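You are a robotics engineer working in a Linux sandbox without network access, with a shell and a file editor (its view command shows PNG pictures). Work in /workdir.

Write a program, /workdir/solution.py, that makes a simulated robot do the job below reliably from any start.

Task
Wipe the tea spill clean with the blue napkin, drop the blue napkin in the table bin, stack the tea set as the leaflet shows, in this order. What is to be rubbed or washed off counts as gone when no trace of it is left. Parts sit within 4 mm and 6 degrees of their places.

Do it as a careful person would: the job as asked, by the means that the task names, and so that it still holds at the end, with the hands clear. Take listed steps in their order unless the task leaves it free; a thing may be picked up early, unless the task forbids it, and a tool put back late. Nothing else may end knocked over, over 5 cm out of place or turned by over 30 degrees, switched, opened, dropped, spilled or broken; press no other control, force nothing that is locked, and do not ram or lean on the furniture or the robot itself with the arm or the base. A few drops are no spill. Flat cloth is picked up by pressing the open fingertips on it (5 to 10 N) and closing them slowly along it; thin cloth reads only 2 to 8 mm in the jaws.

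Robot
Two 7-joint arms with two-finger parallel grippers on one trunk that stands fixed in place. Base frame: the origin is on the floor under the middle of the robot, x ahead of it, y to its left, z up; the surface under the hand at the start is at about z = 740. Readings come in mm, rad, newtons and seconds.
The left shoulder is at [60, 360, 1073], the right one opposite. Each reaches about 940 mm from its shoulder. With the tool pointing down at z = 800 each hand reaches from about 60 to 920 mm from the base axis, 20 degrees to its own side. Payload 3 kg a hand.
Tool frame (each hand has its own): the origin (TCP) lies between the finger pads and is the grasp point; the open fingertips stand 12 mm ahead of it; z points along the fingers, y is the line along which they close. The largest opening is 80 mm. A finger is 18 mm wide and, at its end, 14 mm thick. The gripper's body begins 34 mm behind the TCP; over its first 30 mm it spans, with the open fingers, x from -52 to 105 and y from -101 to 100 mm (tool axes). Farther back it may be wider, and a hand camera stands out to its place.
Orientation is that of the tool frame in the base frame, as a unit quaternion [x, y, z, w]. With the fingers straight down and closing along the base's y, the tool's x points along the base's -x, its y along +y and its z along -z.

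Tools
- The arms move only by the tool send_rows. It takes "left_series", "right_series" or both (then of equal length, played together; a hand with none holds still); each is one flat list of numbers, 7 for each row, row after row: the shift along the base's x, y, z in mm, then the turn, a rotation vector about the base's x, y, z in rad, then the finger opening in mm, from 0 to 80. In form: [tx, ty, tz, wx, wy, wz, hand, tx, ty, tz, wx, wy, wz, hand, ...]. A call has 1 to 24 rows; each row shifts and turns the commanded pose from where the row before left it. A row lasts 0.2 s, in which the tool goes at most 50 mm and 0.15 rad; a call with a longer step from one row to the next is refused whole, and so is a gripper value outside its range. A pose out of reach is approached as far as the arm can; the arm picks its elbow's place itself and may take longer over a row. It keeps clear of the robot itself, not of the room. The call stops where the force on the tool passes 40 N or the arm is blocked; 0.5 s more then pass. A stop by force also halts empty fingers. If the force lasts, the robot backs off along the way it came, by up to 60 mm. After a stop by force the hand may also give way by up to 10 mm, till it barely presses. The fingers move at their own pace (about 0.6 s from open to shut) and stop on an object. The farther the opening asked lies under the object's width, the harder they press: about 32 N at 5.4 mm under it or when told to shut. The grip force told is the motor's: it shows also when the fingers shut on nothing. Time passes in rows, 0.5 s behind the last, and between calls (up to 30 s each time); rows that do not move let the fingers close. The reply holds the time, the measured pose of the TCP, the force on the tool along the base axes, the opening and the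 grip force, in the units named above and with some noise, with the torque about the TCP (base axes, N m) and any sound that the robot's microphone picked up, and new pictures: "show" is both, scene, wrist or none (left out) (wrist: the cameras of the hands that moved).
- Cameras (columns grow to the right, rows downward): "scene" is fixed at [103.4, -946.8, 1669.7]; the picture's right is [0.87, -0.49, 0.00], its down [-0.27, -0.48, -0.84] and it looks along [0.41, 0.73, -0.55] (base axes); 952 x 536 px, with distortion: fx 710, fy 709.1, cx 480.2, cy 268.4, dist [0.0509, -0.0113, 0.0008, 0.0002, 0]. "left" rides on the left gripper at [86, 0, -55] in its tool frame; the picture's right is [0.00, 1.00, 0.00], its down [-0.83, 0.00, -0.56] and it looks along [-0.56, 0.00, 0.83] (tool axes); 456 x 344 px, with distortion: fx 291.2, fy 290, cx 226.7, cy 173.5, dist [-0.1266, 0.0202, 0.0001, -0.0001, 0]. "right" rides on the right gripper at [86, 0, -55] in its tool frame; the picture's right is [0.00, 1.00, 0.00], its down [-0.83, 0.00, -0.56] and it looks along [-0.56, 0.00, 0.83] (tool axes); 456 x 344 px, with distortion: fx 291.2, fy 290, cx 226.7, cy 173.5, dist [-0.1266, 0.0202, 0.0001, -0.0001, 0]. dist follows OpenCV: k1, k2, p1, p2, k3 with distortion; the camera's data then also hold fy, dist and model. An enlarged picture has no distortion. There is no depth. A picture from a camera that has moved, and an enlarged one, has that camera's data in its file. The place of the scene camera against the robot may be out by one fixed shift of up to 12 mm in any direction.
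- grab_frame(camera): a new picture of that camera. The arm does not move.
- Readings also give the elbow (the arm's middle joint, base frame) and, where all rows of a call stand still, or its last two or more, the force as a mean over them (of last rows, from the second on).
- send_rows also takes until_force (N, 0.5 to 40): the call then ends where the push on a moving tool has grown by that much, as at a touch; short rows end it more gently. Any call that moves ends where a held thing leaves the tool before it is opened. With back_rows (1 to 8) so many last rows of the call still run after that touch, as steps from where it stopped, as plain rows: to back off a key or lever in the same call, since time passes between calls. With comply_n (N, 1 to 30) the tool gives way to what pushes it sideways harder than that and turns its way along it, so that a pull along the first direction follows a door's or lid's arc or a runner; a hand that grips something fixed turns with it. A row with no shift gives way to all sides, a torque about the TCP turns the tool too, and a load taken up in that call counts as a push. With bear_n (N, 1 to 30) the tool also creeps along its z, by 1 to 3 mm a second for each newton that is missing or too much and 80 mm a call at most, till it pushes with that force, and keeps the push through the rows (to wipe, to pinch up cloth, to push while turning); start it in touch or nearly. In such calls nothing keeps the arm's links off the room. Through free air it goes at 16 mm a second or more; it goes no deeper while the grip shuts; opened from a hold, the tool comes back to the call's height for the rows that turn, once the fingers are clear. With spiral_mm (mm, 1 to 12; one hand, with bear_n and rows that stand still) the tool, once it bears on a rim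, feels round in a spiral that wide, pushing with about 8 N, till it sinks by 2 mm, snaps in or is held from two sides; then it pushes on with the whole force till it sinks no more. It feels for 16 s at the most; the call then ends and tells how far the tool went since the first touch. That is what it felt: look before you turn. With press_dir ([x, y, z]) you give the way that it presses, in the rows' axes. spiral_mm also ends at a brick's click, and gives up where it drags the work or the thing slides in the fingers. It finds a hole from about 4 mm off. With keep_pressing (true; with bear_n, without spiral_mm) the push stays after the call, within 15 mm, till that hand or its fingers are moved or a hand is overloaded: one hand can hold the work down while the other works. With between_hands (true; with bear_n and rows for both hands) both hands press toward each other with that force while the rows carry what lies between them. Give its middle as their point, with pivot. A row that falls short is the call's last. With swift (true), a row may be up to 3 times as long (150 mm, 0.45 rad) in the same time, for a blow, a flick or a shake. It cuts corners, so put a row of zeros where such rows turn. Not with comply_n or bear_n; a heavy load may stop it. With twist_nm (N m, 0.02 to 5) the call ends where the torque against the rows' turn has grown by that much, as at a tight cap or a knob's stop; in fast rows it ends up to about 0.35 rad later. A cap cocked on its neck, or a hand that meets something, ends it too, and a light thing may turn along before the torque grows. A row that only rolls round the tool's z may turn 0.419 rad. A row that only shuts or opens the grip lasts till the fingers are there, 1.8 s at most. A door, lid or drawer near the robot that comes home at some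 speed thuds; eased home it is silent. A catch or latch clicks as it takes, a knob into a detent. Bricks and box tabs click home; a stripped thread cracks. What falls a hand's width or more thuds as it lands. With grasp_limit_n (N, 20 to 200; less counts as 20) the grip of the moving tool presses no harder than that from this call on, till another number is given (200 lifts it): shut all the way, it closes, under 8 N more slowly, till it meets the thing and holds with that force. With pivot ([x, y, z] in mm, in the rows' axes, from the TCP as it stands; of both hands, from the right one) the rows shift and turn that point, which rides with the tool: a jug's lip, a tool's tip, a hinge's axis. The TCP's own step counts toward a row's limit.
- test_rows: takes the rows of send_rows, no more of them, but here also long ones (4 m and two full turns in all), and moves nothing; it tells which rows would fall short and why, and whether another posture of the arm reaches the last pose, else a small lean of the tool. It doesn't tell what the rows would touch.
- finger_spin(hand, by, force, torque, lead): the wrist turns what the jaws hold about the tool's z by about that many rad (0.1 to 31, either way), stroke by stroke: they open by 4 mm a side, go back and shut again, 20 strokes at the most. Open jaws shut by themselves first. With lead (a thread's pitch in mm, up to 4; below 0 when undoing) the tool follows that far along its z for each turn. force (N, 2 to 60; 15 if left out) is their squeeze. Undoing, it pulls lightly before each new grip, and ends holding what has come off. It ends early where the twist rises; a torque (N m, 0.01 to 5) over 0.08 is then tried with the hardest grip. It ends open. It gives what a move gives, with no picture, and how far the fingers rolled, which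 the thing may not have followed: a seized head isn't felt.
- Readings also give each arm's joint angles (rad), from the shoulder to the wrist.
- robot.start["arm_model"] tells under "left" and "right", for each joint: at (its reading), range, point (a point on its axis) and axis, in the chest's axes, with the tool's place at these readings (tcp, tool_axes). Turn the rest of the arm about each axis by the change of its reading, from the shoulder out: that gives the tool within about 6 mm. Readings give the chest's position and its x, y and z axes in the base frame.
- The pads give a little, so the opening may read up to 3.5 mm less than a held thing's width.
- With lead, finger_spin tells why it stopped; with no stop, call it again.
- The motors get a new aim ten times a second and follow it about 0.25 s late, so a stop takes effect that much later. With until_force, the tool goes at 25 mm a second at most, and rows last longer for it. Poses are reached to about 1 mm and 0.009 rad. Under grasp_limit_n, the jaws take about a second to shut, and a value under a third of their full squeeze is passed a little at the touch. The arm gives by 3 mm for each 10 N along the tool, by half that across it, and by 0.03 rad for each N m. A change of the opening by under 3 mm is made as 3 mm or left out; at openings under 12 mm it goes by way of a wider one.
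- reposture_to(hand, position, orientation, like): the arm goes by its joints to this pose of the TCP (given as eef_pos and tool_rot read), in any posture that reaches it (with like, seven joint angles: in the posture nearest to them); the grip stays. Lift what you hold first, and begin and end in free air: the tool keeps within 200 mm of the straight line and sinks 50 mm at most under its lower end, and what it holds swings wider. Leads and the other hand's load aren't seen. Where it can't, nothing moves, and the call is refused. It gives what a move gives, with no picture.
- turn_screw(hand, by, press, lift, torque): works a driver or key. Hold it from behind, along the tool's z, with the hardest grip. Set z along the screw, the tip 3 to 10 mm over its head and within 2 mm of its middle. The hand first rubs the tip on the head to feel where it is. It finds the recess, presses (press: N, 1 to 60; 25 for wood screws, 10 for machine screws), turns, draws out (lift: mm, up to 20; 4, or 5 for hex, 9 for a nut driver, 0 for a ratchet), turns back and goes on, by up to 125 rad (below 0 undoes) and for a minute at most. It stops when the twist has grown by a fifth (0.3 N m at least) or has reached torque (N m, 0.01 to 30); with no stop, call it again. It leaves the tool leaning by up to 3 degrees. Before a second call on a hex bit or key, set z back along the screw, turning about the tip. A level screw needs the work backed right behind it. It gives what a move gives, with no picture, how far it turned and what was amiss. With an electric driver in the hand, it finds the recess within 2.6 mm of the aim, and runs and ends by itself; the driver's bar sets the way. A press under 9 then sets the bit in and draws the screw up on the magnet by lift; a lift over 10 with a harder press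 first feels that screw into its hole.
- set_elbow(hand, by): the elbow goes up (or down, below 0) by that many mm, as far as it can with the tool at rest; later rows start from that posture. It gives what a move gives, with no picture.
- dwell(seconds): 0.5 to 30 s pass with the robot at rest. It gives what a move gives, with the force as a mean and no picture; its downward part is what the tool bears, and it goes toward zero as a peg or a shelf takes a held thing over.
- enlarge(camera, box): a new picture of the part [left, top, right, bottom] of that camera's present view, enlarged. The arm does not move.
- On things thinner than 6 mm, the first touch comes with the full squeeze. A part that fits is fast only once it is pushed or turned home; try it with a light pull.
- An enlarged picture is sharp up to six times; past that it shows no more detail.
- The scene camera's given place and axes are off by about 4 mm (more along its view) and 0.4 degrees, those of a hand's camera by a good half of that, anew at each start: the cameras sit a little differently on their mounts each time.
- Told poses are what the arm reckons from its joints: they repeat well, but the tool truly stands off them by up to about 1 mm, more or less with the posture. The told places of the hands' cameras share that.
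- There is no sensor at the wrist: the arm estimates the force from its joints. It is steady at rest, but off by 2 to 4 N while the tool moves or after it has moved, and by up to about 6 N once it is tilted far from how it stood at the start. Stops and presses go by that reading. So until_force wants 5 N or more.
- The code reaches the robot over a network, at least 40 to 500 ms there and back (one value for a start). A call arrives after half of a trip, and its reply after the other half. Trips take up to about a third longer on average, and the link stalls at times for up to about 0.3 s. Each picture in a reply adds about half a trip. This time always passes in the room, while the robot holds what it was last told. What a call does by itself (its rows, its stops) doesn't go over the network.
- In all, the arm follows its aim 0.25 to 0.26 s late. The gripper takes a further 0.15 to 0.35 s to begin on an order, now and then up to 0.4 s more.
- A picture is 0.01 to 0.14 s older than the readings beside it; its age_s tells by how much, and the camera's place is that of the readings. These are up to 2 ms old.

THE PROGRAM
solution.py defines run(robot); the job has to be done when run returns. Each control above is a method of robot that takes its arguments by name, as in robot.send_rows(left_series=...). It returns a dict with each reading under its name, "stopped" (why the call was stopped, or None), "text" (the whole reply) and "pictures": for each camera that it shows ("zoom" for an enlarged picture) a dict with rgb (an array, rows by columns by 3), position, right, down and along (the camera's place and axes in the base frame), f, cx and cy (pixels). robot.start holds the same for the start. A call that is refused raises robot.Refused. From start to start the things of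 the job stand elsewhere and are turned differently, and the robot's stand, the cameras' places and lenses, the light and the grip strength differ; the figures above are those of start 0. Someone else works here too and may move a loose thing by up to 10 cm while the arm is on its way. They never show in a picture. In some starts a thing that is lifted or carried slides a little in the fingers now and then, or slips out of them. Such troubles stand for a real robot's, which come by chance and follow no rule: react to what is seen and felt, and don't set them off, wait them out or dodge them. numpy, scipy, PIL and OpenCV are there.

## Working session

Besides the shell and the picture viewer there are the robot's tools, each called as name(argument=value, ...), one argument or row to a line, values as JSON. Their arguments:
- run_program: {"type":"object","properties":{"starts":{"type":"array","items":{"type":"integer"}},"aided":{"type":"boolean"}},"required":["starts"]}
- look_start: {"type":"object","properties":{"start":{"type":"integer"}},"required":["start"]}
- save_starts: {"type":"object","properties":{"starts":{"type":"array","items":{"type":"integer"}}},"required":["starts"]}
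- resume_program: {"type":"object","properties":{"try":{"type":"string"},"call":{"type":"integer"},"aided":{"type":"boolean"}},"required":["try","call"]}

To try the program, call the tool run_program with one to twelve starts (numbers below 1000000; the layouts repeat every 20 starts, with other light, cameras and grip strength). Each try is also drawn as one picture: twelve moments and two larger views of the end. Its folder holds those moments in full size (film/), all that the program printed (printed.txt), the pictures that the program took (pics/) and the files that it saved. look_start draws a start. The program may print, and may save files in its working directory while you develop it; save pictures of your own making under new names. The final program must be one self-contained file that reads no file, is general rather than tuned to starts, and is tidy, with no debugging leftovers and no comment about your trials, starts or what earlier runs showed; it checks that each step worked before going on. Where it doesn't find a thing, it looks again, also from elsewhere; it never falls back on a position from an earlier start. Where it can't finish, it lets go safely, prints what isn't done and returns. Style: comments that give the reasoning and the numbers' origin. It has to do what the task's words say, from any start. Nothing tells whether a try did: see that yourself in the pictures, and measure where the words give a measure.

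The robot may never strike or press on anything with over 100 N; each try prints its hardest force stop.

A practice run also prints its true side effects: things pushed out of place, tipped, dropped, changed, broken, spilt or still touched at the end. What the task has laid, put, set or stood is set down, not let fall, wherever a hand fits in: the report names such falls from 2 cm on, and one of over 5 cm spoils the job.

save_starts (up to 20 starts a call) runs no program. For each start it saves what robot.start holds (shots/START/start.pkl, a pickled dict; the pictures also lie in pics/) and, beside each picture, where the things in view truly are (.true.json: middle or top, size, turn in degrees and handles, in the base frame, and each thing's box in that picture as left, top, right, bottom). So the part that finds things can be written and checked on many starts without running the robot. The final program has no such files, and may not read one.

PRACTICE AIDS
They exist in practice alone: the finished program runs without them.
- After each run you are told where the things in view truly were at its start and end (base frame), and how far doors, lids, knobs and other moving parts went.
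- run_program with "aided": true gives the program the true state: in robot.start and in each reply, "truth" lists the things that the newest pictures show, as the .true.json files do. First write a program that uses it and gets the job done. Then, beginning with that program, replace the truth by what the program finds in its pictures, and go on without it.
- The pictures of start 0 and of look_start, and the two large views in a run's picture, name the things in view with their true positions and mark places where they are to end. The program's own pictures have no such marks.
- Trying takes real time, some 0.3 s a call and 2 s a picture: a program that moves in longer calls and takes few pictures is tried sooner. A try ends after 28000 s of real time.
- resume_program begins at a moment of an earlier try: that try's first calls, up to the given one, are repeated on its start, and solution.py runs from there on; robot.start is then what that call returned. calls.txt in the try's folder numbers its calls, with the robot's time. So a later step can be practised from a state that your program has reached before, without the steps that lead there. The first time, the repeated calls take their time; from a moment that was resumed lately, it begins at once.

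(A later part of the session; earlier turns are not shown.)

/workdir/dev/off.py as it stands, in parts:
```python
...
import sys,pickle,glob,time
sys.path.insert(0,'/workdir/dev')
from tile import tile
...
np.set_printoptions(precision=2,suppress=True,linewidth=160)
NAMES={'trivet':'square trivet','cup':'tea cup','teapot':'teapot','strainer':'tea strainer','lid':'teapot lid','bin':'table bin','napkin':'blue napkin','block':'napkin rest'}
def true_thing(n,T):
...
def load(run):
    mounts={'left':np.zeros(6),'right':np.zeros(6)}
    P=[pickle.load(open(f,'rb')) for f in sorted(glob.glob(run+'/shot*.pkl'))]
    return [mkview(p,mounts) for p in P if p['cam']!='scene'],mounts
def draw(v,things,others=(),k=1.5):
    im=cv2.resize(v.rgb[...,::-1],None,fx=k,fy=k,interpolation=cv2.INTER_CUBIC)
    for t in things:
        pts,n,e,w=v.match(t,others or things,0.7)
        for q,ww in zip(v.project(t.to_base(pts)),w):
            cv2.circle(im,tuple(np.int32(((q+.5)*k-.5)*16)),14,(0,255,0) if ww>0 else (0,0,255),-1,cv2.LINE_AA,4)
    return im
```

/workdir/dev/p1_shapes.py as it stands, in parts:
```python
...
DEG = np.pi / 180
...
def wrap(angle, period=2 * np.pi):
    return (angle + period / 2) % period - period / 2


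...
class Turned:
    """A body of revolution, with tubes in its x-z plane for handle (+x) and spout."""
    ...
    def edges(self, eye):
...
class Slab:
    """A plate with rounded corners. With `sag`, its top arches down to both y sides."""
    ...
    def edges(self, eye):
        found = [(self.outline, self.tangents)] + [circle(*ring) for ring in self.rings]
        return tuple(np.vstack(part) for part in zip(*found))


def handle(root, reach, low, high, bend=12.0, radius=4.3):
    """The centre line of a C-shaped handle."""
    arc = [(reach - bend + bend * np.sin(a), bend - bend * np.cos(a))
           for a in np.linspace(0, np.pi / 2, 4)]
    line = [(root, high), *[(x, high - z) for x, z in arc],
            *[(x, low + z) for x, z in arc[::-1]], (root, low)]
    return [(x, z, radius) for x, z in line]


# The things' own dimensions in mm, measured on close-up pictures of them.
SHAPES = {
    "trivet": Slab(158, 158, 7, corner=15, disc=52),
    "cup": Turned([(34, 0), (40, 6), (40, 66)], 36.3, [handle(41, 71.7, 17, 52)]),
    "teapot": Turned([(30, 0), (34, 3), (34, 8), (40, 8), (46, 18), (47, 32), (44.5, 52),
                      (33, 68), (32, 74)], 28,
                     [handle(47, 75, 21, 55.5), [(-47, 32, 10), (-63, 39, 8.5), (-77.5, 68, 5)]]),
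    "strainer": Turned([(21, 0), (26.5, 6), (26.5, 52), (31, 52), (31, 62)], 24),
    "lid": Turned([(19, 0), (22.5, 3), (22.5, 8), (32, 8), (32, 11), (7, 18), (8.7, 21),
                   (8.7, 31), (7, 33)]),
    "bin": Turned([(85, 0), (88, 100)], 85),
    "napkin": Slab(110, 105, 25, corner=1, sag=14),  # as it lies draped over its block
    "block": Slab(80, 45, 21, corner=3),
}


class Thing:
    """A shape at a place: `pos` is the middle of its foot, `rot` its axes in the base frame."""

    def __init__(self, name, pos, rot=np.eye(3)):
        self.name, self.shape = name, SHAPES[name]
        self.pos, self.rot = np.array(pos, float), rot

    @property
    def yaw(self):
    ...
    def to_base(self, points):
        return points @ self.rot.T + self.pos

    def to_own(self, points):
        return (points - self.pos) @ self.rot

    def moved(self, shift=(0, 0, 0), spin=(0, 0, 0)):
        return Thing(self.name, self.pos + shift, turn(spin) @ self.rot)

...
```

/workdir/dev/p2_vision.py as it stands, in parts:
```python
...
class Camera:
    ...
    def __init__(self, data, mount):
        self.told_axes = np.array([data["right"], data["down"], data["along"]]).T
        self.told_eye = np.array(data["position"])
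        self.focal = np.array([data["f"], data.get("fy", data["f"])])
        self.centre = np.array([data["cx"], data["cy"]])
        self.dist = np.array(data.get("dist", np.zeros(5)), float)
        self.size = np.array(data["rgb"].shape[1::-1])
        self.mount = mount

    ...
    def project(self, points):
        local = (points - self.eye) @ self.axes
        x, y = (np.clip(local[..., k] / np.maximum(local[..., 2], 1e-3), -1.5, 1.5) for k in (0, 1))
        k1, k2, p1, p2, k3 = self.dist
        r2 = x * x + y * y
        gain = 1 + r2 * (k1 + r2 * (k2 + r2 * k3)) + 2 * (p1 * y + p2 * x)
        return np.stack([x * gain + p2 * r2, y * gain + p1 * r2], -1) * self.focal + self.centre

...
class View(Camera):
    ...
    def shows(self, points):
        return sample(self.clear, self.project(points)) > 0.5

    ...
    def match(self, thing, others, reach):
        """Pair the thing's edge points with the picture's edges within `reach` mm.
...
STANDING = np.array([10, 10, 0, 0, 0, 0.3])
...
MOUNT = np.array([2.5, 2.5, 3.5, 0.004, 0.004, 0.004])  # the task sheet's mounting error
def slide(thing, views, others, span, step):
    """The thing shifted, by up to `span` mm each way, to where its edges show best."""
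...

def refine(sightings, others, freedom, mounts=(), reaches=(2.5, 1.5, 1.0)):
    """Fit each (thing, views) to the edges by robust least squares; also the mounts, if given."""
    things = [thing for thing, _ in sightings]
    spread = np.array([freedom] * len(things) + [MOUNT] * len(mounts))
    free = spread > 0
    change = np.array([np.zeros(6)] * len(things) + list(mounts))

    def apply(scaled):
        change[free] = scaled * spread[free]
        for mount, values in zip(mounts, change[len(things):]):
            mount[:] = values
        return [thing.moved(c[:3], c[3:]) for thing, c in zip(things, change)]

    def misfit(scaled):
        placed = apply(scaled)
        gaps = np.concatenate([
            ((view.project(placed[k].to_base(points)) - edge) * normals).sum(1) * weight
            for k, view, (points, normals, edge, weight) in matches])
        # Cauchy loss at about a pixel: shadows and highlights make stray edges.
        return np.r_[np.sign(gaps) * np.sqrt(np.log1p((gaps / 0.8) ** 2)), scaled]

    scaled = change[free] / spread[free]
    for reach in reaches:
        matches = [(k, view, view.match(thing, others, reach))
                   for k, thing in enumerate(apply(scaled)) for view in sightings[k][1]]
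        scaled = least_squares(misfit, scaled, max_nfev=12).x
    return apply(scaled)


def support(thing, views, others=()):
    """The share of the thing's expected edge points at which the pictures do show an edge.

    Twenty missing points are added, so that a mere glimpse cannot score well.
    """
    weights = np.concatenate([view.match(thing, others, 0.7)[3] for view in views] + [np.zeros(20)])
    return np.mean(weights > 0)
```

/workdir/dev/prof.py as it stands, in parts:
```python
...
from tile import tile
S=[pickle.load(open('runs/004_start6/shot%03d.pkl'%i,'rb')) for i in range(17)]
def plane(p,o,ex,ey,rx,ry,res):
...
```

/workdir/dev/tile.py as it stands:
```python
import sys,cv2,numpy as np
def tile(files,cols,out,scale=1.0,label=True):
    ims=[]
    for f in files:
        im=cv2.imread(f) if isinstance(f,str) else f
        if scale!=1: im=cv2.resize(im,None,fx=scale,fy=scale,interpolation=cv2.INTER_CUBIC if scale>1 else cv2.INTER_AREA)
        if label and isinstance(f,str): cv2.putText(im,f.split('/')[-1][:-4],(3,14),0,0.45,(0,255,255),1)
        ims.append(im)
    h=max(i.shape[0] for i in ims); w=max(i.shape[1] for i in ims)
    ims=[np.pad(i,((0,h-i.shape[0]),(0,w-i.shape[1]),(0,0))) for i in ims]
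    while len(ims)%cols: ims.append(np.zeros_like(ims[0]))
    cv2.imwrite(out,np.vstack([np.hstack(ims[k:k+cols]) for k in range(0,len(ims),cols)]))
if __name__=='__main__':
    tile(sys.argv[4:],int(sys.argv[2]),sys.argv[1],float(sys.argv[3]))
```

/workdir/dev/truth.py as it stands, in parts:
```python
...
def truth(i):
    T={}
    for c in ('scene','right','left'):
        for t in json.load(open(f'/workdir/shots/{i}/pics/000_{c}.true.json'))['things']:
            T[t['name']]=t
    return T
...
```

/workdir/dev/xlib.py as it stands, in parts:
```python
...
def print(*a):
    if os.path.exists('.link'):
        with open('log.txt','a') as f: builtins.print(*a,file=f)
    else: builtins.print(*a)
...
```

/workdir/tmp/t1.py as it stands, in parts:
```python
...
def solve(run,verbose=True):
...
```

View /workdir/tmp/a.png

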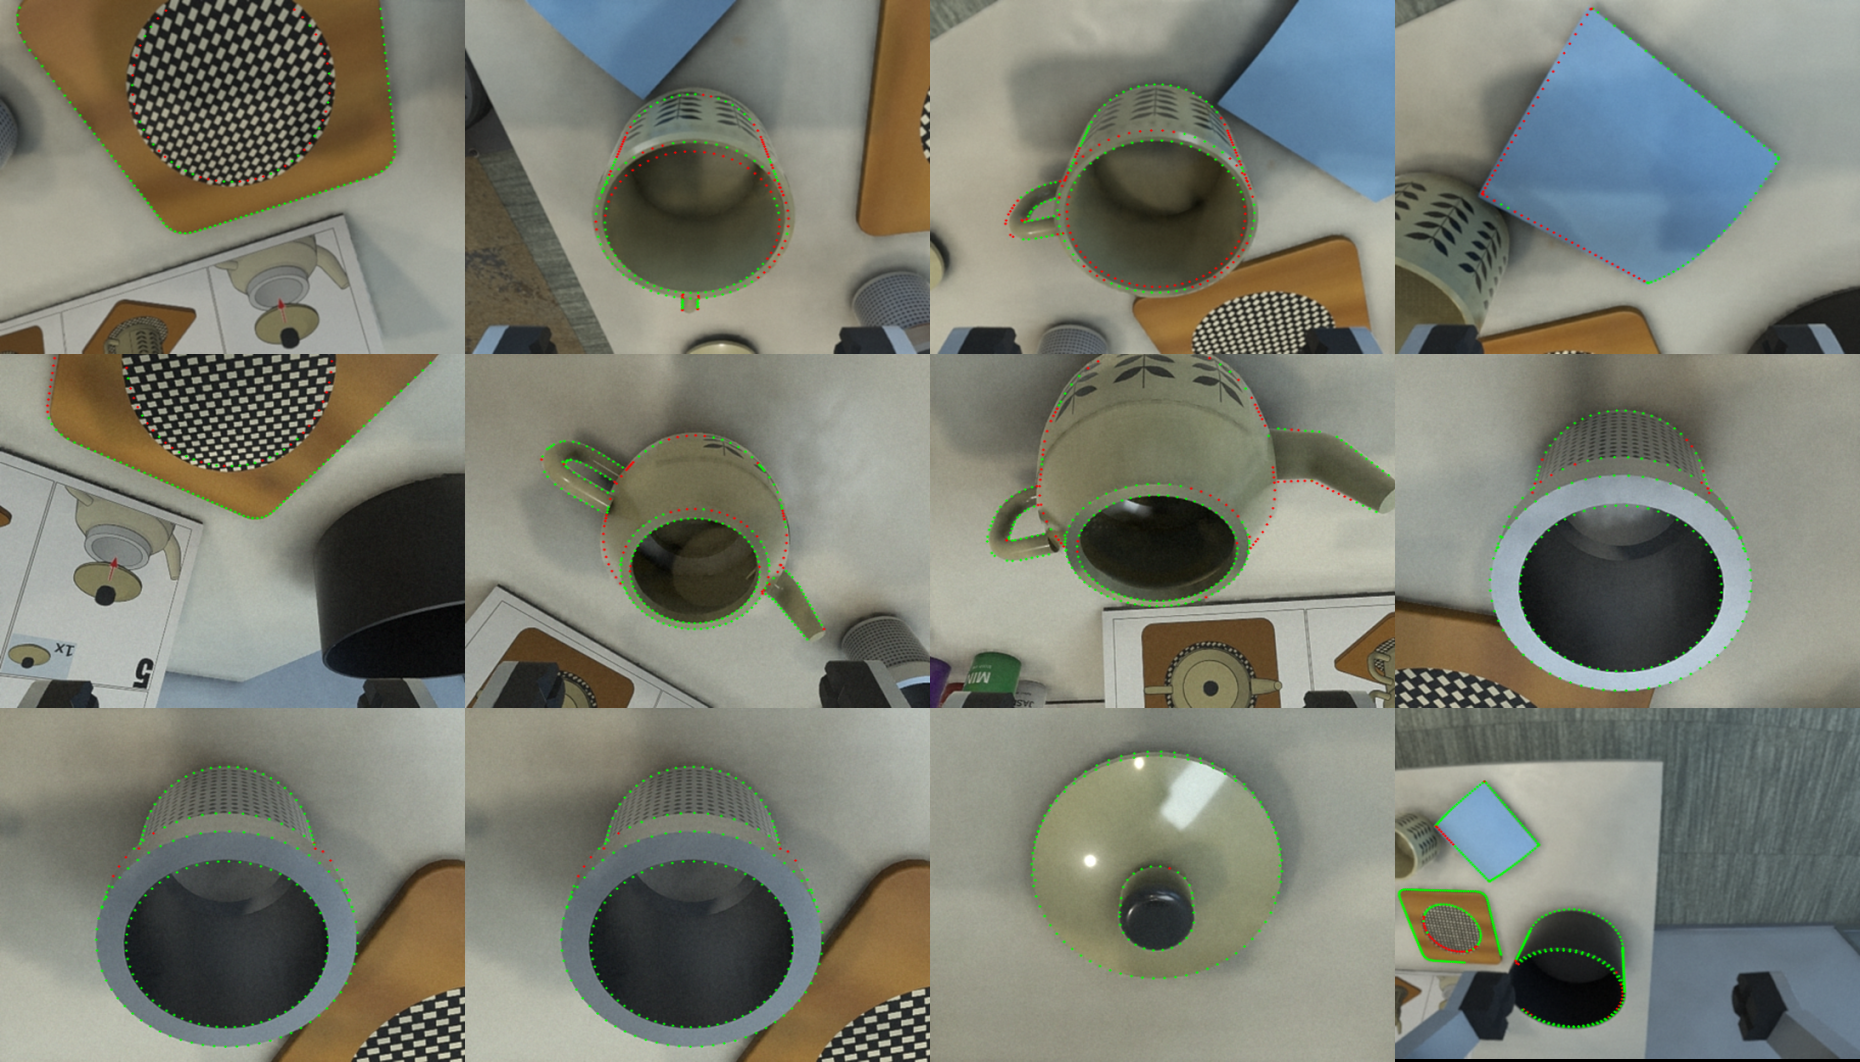

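```bash
cd /workdir; python3 - <<'E'
s=open('dev/p2_vision.py').read()
a=s.index('def refine('); b=s.index('def support(')
s=s[:a]+'''def adjust(things, matches, freedom, mount=None, slack=0.8):
    """Least-squares poses of the things (and the mount, if given) from (index, view, match)."""
    spread = np.array([freedom] * len(things) + [MOUNT * (mount is not None)])
    free = spread > 0
    change = np.zeros_like(spread)
    if mount is not None:
        change[-1] = mount

    def apply(scaled):
        change[free] = scaled * spread[free]
        if mount is not None:
            mount[:] = change[-1]
        return [thing.moved(c[:3], c[3:]) for thing, c in zip(things, change)]

    def misfit(scaled):
        placed = apply(scaled)
        gaps = np.concatenate([
            ((view.project(placed[k].to_base(points)) - edge) * normals).sum(1) * weight
            for k, view, (points, normals, edge, weight) in matches])
        # Gaps beyond `slack` pixels count little (Cauchy loss): shadows and glints are edges too.
        return np.r_[np.sign(gaps) * slack * np.sqrt(np.log1p((gaps / slack) ** 2)), scaled]

    return apply(least_squares(misfit, change[free] / spread[free], max_nfev=20).x)


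def refine(thing, views, others, freedom=STANDING, reaches=(2.0, 1.2, 0.8)):
    """Draw the thing's outline onto the nearby edges, looking less far each round."""
    for reach in reaches:
        thing, = adjust([thing], [(0, v, v.match(thing, others, reach)) for v in views], freedom)
    return thing


def calibrate(things, views):
    """Find the mount of the camera that took these views of standing things.

    Each sighting is first fitted by itself. One place a thing, and the mount, must then explain
    them all; views with the hand turned different ways tell the two apart.
    """
    matches = []
    for (k, thing), view in product(enumerate(things), views):
        if view.shows(thing.skin).mean() > 0.7:
            alone = refine(slide(thing, [view], things, 8, 0.8), [view], things)
            if support(alone, [view], things) > 0.45:
                matches.append((k, view, view.match(alone, things, 1.2)))
    for slack in (10, 2, 0.8):
        things = adjust(things, matches, STANDING, views[0].mount, slack)
    return things


'''+s[b:]
open('dev/p2_vision.py','w').write(s)
E
cat > tmp/shape.py <<'E'
import sys; sys.path.insert(0,'/workdir/dev')
from off import *
import off
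MK={
'trivet':(lambda p:Slab(p[0],p[0],7,corner=p[1],disc=p[2]),[158,15,52.5]),
'cup':(lambda p:Turned([(p[0],0),(p[1],p[2]),(p[3],66)],p[4],[handle(41,p[5],p[6],p[7],p[8],p[9])]),[34,40,6,40,36.3,71.7,17,52,12,4.3]),
'teapot':(lambda p:Turned([(30,0),(34,3),(34,8),(40,8),(p[0],p[1]),(p[2],p[3]),(p[4],p[5]),(p[6],p[7]),(p[8],74)],p[9],[handle(47,p[10],p[11],p[12],p[13],p[14]),[(-47,p[15],p[16]),(p[17],p[18],p[19]),(p[20],68,p[21])]]),[46,18,47,32,43.5,52,33,68,32,28,75,21,55.5,12,4.3,32,10,-63,39,8.5,-77.5,5]),
'strainer':(lambda p:Turned([(21,0),(p[0],p[1]),(p[0],p[2]),(p[3],p[2]),(p[3],62)],p[4]),[26.5,6,52,31,24]),
'lid':(lambda p:Turned([(19,0),(22.5,3),(22.5,p[0]),(p[1],p[0]),(p[1],p[2]),(7,18),(p[3],p[4]),(p[3],p[5]),(p[6],33)]),[8,32,11,8.7,21,31,7]),
'bin':(lambda p:Turned([(p[0],0),(p[1],100)],p[2]),[85,88,85]),
'napkin':(lambda p:Slab(p[0],p[1],p[2],corner=1,sag=p[3]),[110,105,25,14]),
}
P={n:np.array(v[1],float) for n,v in MK.items()}
D=[]
for run in sorted(glob.glob('runs/008_start*'))+['runs/004_start6']:
    if run.endswith('start0'): continue
    V,M=load(run); T={}
    for v in V[::-1]:
        for k,t in v.truth.items(): T.setdefault(k,t)
    for v in V: v.tones=None
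    D.append((run,V,M,[t for t in (true_thing(n,T) for n in MK) if t]))
for it in range(4):
    for n in P: SHAPES[n]=MK[n][0](P[n])
    rows={n:[] for n in P}; errs={n:[] for n in P}
    for run,V,M,th in D:
        th=[Thing(t.name,t.pos,t.rot) for t in th]
        for h in M:
            W=[v for v in V if v.hand==h]
            base=[t for t in th if t.name not in('bin','napkin')]
            f=calibrate(base,W)+[t for t in th if t.name in('bin','napkin')]
            for t in f:
                t0=[q for q in th if q.name==t.name][0]
                vs=[v for v in W if v.tag==NAMES[t.name] or (t.name in('bin','napkin') and v.tag=='survey' and h=='left')]
                if not vs: continue
                if t.name in('bin','napkin'): t=refine(t,vs,f,reaches=(4,2,1))
                errs[t.name].append(np.r_[(t.pos-t0.pos)[:2],t0.to_own(t.pos)[0],wrap(t.yaw-t0.yaw)/DEG])
                for v in vs:
                    a=t if t.name in('bin','napkin') else refine(t,[v],f,STANDING*.02,(1,))
                    eye=a.to_own(v.eye); full=a.shape.edges(eye)[0]
                    pts,nr,e,w=v.match(a,f,2 if it<2 else 1.0)
                    if not len(pts): continue
                    idx=cKDTree(full).query(pts)[1]
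                    r0=((v.project(a.to_base(pts))-e)*nr).sum(1)
                    rows[t.name].append((v,a,eye,idx,nr,e,w,r0,len(full)))
    for n in P:
        S=[MK[n][0](P[n]+1e-4*d) for d in np.eye(len(P[n]))]
        A=[];B=[];Wt=[]
        for v,a,eye,idx,nr,e,w,r0,L in rows[n]:
            E=[s.edges(eye)[0] for s in S]
            if any(len(x)!=L for x in E): continue
            J=np.array([(((v.project(a.to_base(x[idx]))-e)*nr).sum(1)-r0)/1e-4 for x in E]).T
            if abs(J).max()>50: continue
            A.append(J);B.append(r0);Wt.append(w)
        A=np.vstack(A);B=np.concatenate(B);Wt=np.concatenate(Wt); d=np.zeros(len(P[n]))
        for sc in (5,3,2,1,1,1):
            w=Wt/(1+((B+A@d)/sc)**2); d=-np.linalg.solve(A.T@(A*w[:,None])+3*np.eye(len(d)),A.T@(w*B))
        P[n]+=d
        if it in(3,): print(n,P[n].round(1).tolist(),'found',(Wt>0).mean().round(2),'med px',np.median(abs(B[Wt>0])).round(2),'err mean',np.mean(errs[n],0),'sd',np.std(errs[n],0))
print(np.std([m for d in D for m in d[2].values()],0)*[1,1,1,57,57,57],np.mean([m for d in D for m in d[2].values()],0)*[1,1,1,57,57,57])
E
time python3 tmp/shape.py
```

```text
trivet [157.7, 16.2, 53.8] found 0.81 med px 0.31 err mean [-1.26 -0.26  0.56 -0.01] sd [0.92 1.17 1.27 0.31]
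cup [35.0, 40.9, 12.5, 40.6, 36.5, 68.5, 15.8, 52.1, 12.5, 4.2] found 0.93 med px 0.33 err mean [-0.3  -0.19  0.99  0.05] sd [0.96 1.63 1.01 0.38]
teapot [46.7, 16.7, 47.7, 34.1, 45.6, 50.6, 31.3, 69.3, 31.7, 27.6, 74.3, 20.6, 55.3, 12.1, 4.1, 31.8, 8.9, -63.7, 38.8, 7.9, -77.5, 4.7] found 0.82 med px 0.26 err mean [-0.12 -0.25 -0.2   0.12] sd [0.96 0.82 0.92 0.29]
strainer [26.6, 6.8, 52.0, 30.8, 24.2] found 0.91 med px 0.25 err mean [-0.25 -0.1  -0.1  -0.66] sd [0.81 0.8  0.55 1.14]
lid [10.3, 32.0, 10.4, 8.5, 20.4, 30.7, 5.6] found 0.89 med px 0.6 err mean [ 0.78 -0.03  0.84 -5.26] sd [2.19 1.26 2.31 3.74]
bin [83.9, 87.9, 87.6] found 0.94 med px 0.47 err mean [-0.64 -0.43 -0.53 -6.39] sd [0.73 0.96 0.81 7.48]
napkin [109.7, 105.7, 24.5, 14.7] found 0.99 med px 0.32 err mean [ 0.23 -0.74  0.02 -0.09] sd [0.86 1.29 0.82 0.13]
[1.65 1.59 8.01 0.1  0.15 0.14] [-0.2  -0.15  2.19 -0.11  0.1  -0.01]
real	2m2.193s
user	2m57.865s
sys	0m1.252s
```

```bash
cd /workdir; python3 - <<'E'
s=open('dev/p1_shapes.py').read()
a=s.index('SHAPES = {'); b=s.index('class Thing')
s=s[:a]+'''SHAPES = {
    "trivet": Slab(158, 158, 7, corner=16, disc=54),
    "cup": Turned([(35, 0), (40.7, 12), (40.6, 66)], 36.5, [handle(41, 68.5, 16, 52)]),
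    "teapot": Turned([(30, 0), (34, 3), (34, 8), (40, 8), (46.7, 17), (47.7, 34), (45.6, 50.5),
                      (32, 68.5), (31.7, 74)], 27.6,
                     [handle(47, 74.3, 20.6, 55.3), [(-47, 32, 9), (-63.7, 39, 8), (-77.5, 68, 4.7)]]),
    "strainer": Turned([(21, 0), (26.6, 6.8), (26.6, 52), (30.8, 52), (30.8, 62)], 24.2),
    "lid": Turned([(19, 0), (22.5, 3), (22.5, 8.5), (32, 8.5), (32, 11), (7, 18), (8.5, 20.4),
                   (8.5, 30.7), (6, 33)]),
    "bin": Turned([(84, 0), (88, 100)]),
    "napkin": Slab(110, 105.5, 24.5, corner=1, sag=14.5),  # as it lies draped over its block
    "block": Slab(80, 45, 21, corner=3),
}


'''+s[b:]
s=s.replace('radius=4.3','radius=4.2')
open('dev/p1_shapes.py','w').write(s)
E
cat > tmp/t2.py <<'E'
import sys; sys.path.insert(0,'/workdir/dev')
from off import *
for run in sorted(glob.glob('runs/008_start*'))[1:]+['runs/004_start6']:
    V,M=load(run); T={}
    for v in V[::-1]:
        for k,t in v.truth.items(): T.setdefault(k,t)
    th=[true_thing(n,T) for n in('trivet','cup','teapot','strainer','lid')]
    for h in M:
        W=[v for v in V if v.hand==h]
        f=calibrate(th,W)
        print(run[-2:],h[0],M[h][:3].round(1),(M[h][3:]/DEG).round(2),' '.join(f"{t.name[:3]}{(t.pos-q.pos)[:2].round(1)}"+str([int(100*support(t,[v],f)) for v in W if v.tag==NAMES[t.name]]) for t,q in zip(f,th) if any(v.tag==NAMES[t.name] for v in W)))
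E
python3 tmp/t2.py
```

```text
10 l [ 2.   1.9 -1.5] [-0.15  0.15 -0.1 ] tri[-1.5  0.6][65] cup[0.7 1.3][85, 85, 86]
10 r [-1.9 -1.7 -2.2] [-0.15  0.28  0.1 ] tri[-2.  -2.6][67] tea[-0.2 -1.5][85, 84] str[-0.1 -1.6][88, 88, 88] lid[-0. -1.][86]
11 l [1.3 2.8 2.2] [-0.14  0.17  0.  ] tri[-2.   1.2][60] cup[0.2 1.1][79, 83, 89]
11 r [-0.1 -0.8 -0.1] [-0.16 -0.05 -0.18] tri[-0.3 -0.5][71] tea[1.4 0.2][85, 83] str[1.  0.7][87, 88, 88] lid[1.4 0.5][82]
13 l [ 0.8 -1.4  0.9] [ 0.07  0.2  -0.19] tri[-0.9 -0.1][61] cup[-0.1 -2. ][77, 86, 87]
13 r [ 0.7 -1.   5.1] [-0.12  0.3   0.1 ] tri[-1.  -1.1][71] tea[-1.3 -1.5][69, 66] str[-0.6 -1.2][82, 85, 84] lid[-0.3 -0.7][85]
14 l [-0.3  0.1 -3.4] [-0.06  0.22 -0.05] tri[-1.6  1.3][58] cup[-0.2  1.8][80, 81, 85]
14 r [-1.3 -1.4  0.1] [-0.11 -0.04  0.01] tri[ 0.  -0.9][69] tea[ 1.2 -0.5][87, 82] str[ 0.8 -0.4][87, 85, 85] lid[0.9 0. ][85]
15 l [1.5 1.9 0.2] [-0.3  -0.05  0.09] tri[-0.5  1.8][64] cup[-0.5  1.3][84, 85, 86]
15 r [-2.7 -3.1 -0.5] [ 0.05  0.27 -0.13] tri[-0.4 -0.2][68] tea[ 0.5 -0.1][83, 83] str[0.4 0.3][84, 87, 87] lid[1.  0.6][84]
16 l [-1.2  0.2  2. ] [-0.01  0.46  0.03] tri[-0.1  0.1][78] cup[-1.   0.9][46, 55, 55]
16 r [-0.5 -1.5 -1.5] [0.05 0.11 0.01] tri[-1.4 -0.7][71] tea[-1.2 -0.2][84, 83] str[-1.1 -0.6][87, 88, 89] lid[-0.3  0.2][84]
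17 l [-0.9 -0.9  2.4] [-0.36  0.19  0.19] tri[0.6 1. ][84] cup[ 1.9 -1.7][45, 64, 59]
17 r [-2.9 -2.3 -2.5] [-0.19  0.3   0.13] tri[-0.9 -3. ][65] tea[ 1.  -1.6][81, 83] str[ 0.1 -1. ][87, 87, 89] lid[ 0.5 -1.5][86]
19 l [1.8 1.5 0.5] [-0.29  0.03 -0.  ] tri[-2.1 -0.1][59] cup[-1.4  0.9][84, 85, 85]
19 r [-1.1 -0.8  4.8] [-0.06  0.12 -0.05] tri[-1.3 -0.2][71] tea[-0.  -0.1][85, 71] str[0.  0.4][86, 87, 88] lid[-0.5  0.8][85]
t2 l [-0.1 -2.9 -0.3] [-0.17  0.02 -0.34] tri[-1.9  0.6][64] cup[-0.8 -0.5][80, 81, 88]
t2 r [-1.3  0.7  0. ] [-0.24 -0.03 -0.09] tri[-0.7 -0.3][66] tea[-0.4  0.9][79, 81] str[-0.6  1.5][86, 88, 87] lid[-0.   1.4][77]
t3 l [ 3.2  0.2 -1. ] [-0.16  0.11  0.02] tri[-2.6  0. ][59] cup[-2.4 -0.7][87, 86, 84]
t3 r [-0.3  1.2 -2.9] [-0.1   0.15  0.32] tri[-3.1 -0.9][68] tea[-1.6  0.5][85, 85] str[-2.   0.2][83, 85, 85] lid[-1.9  0. ][81]
t8 l [0.6 0.2 2. ] [-0.24  0.   -0.14] tri[-0.7  0.1][80] cup[ 0.4 -0.7][63, 58, 66]
t8 r [0.6 0.9 0.6] [-0.29 -0.    0.06] tri[-1.2  0.1][70] tea[-1.4  0.6][87, 79] str[-0.9  0. ][85, 87, 88] lid[-1.   0.7][84]
t6 l [-4.5  0.4 -1.4] [ 0.02 -0.28  0.06] tri[-0.3 -4.2][64, 71] cup[ 0.2 -4.9][79, 87, 74]
t6 r [-0.2  0.7  0.9] [ 0.08 -0.07  0.27] tea[-1.3 -4. ][82, 79, 84] str[-1.4 -4.5][62, 87, 79] lid[-0.2 -4.2][88, 86, 82]
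```

```bash
cd /workdir; sed -i 's/self.centre = np.array(\[data\["cx"\], data\["cy"\]\])/self.centre = np.array([data["cx"], data["cy"]]) - 0.5  # told from the pixel'"'"'s corner/' dev/p2_vision.py; cat > tmp/t3.py <<'E'
import sys; sys.path.insert(0,'/workdir/dev')
from off import *
ims=[]
for run in ('runs/008_start16','runs/008_start17','runs/008_start19'):
    V,M=load(run); T={}
    for v in V[::-1]:
        for k,t in v.truth.items(): T.setdefault(k,t)
    th=[true_thing(n,T) for n in('trivet','cup','teapot','strainer','lid')]
    h='left'; W=[v for v in V if v.hand==h]
    f=calibrate(th,W); print(M[h][:3],M[h][3:]/DEG)
    for t in f[:2]:
        ims+=[draw(v,[t],f,1) for v in W if v.tag==NAMES[t.name]]
tile(ims,4,'tmp/a.png')
E
python3 tmp/t3.py
```

```text
[-1.19  0.2   2.07] [0.08 0.37 0.04]
[-0.75 -0.66  2.54] [-0.23  0.09  0.17]
[1.88 1.49 0.48] [-0.2  -0.06  0.01]
```

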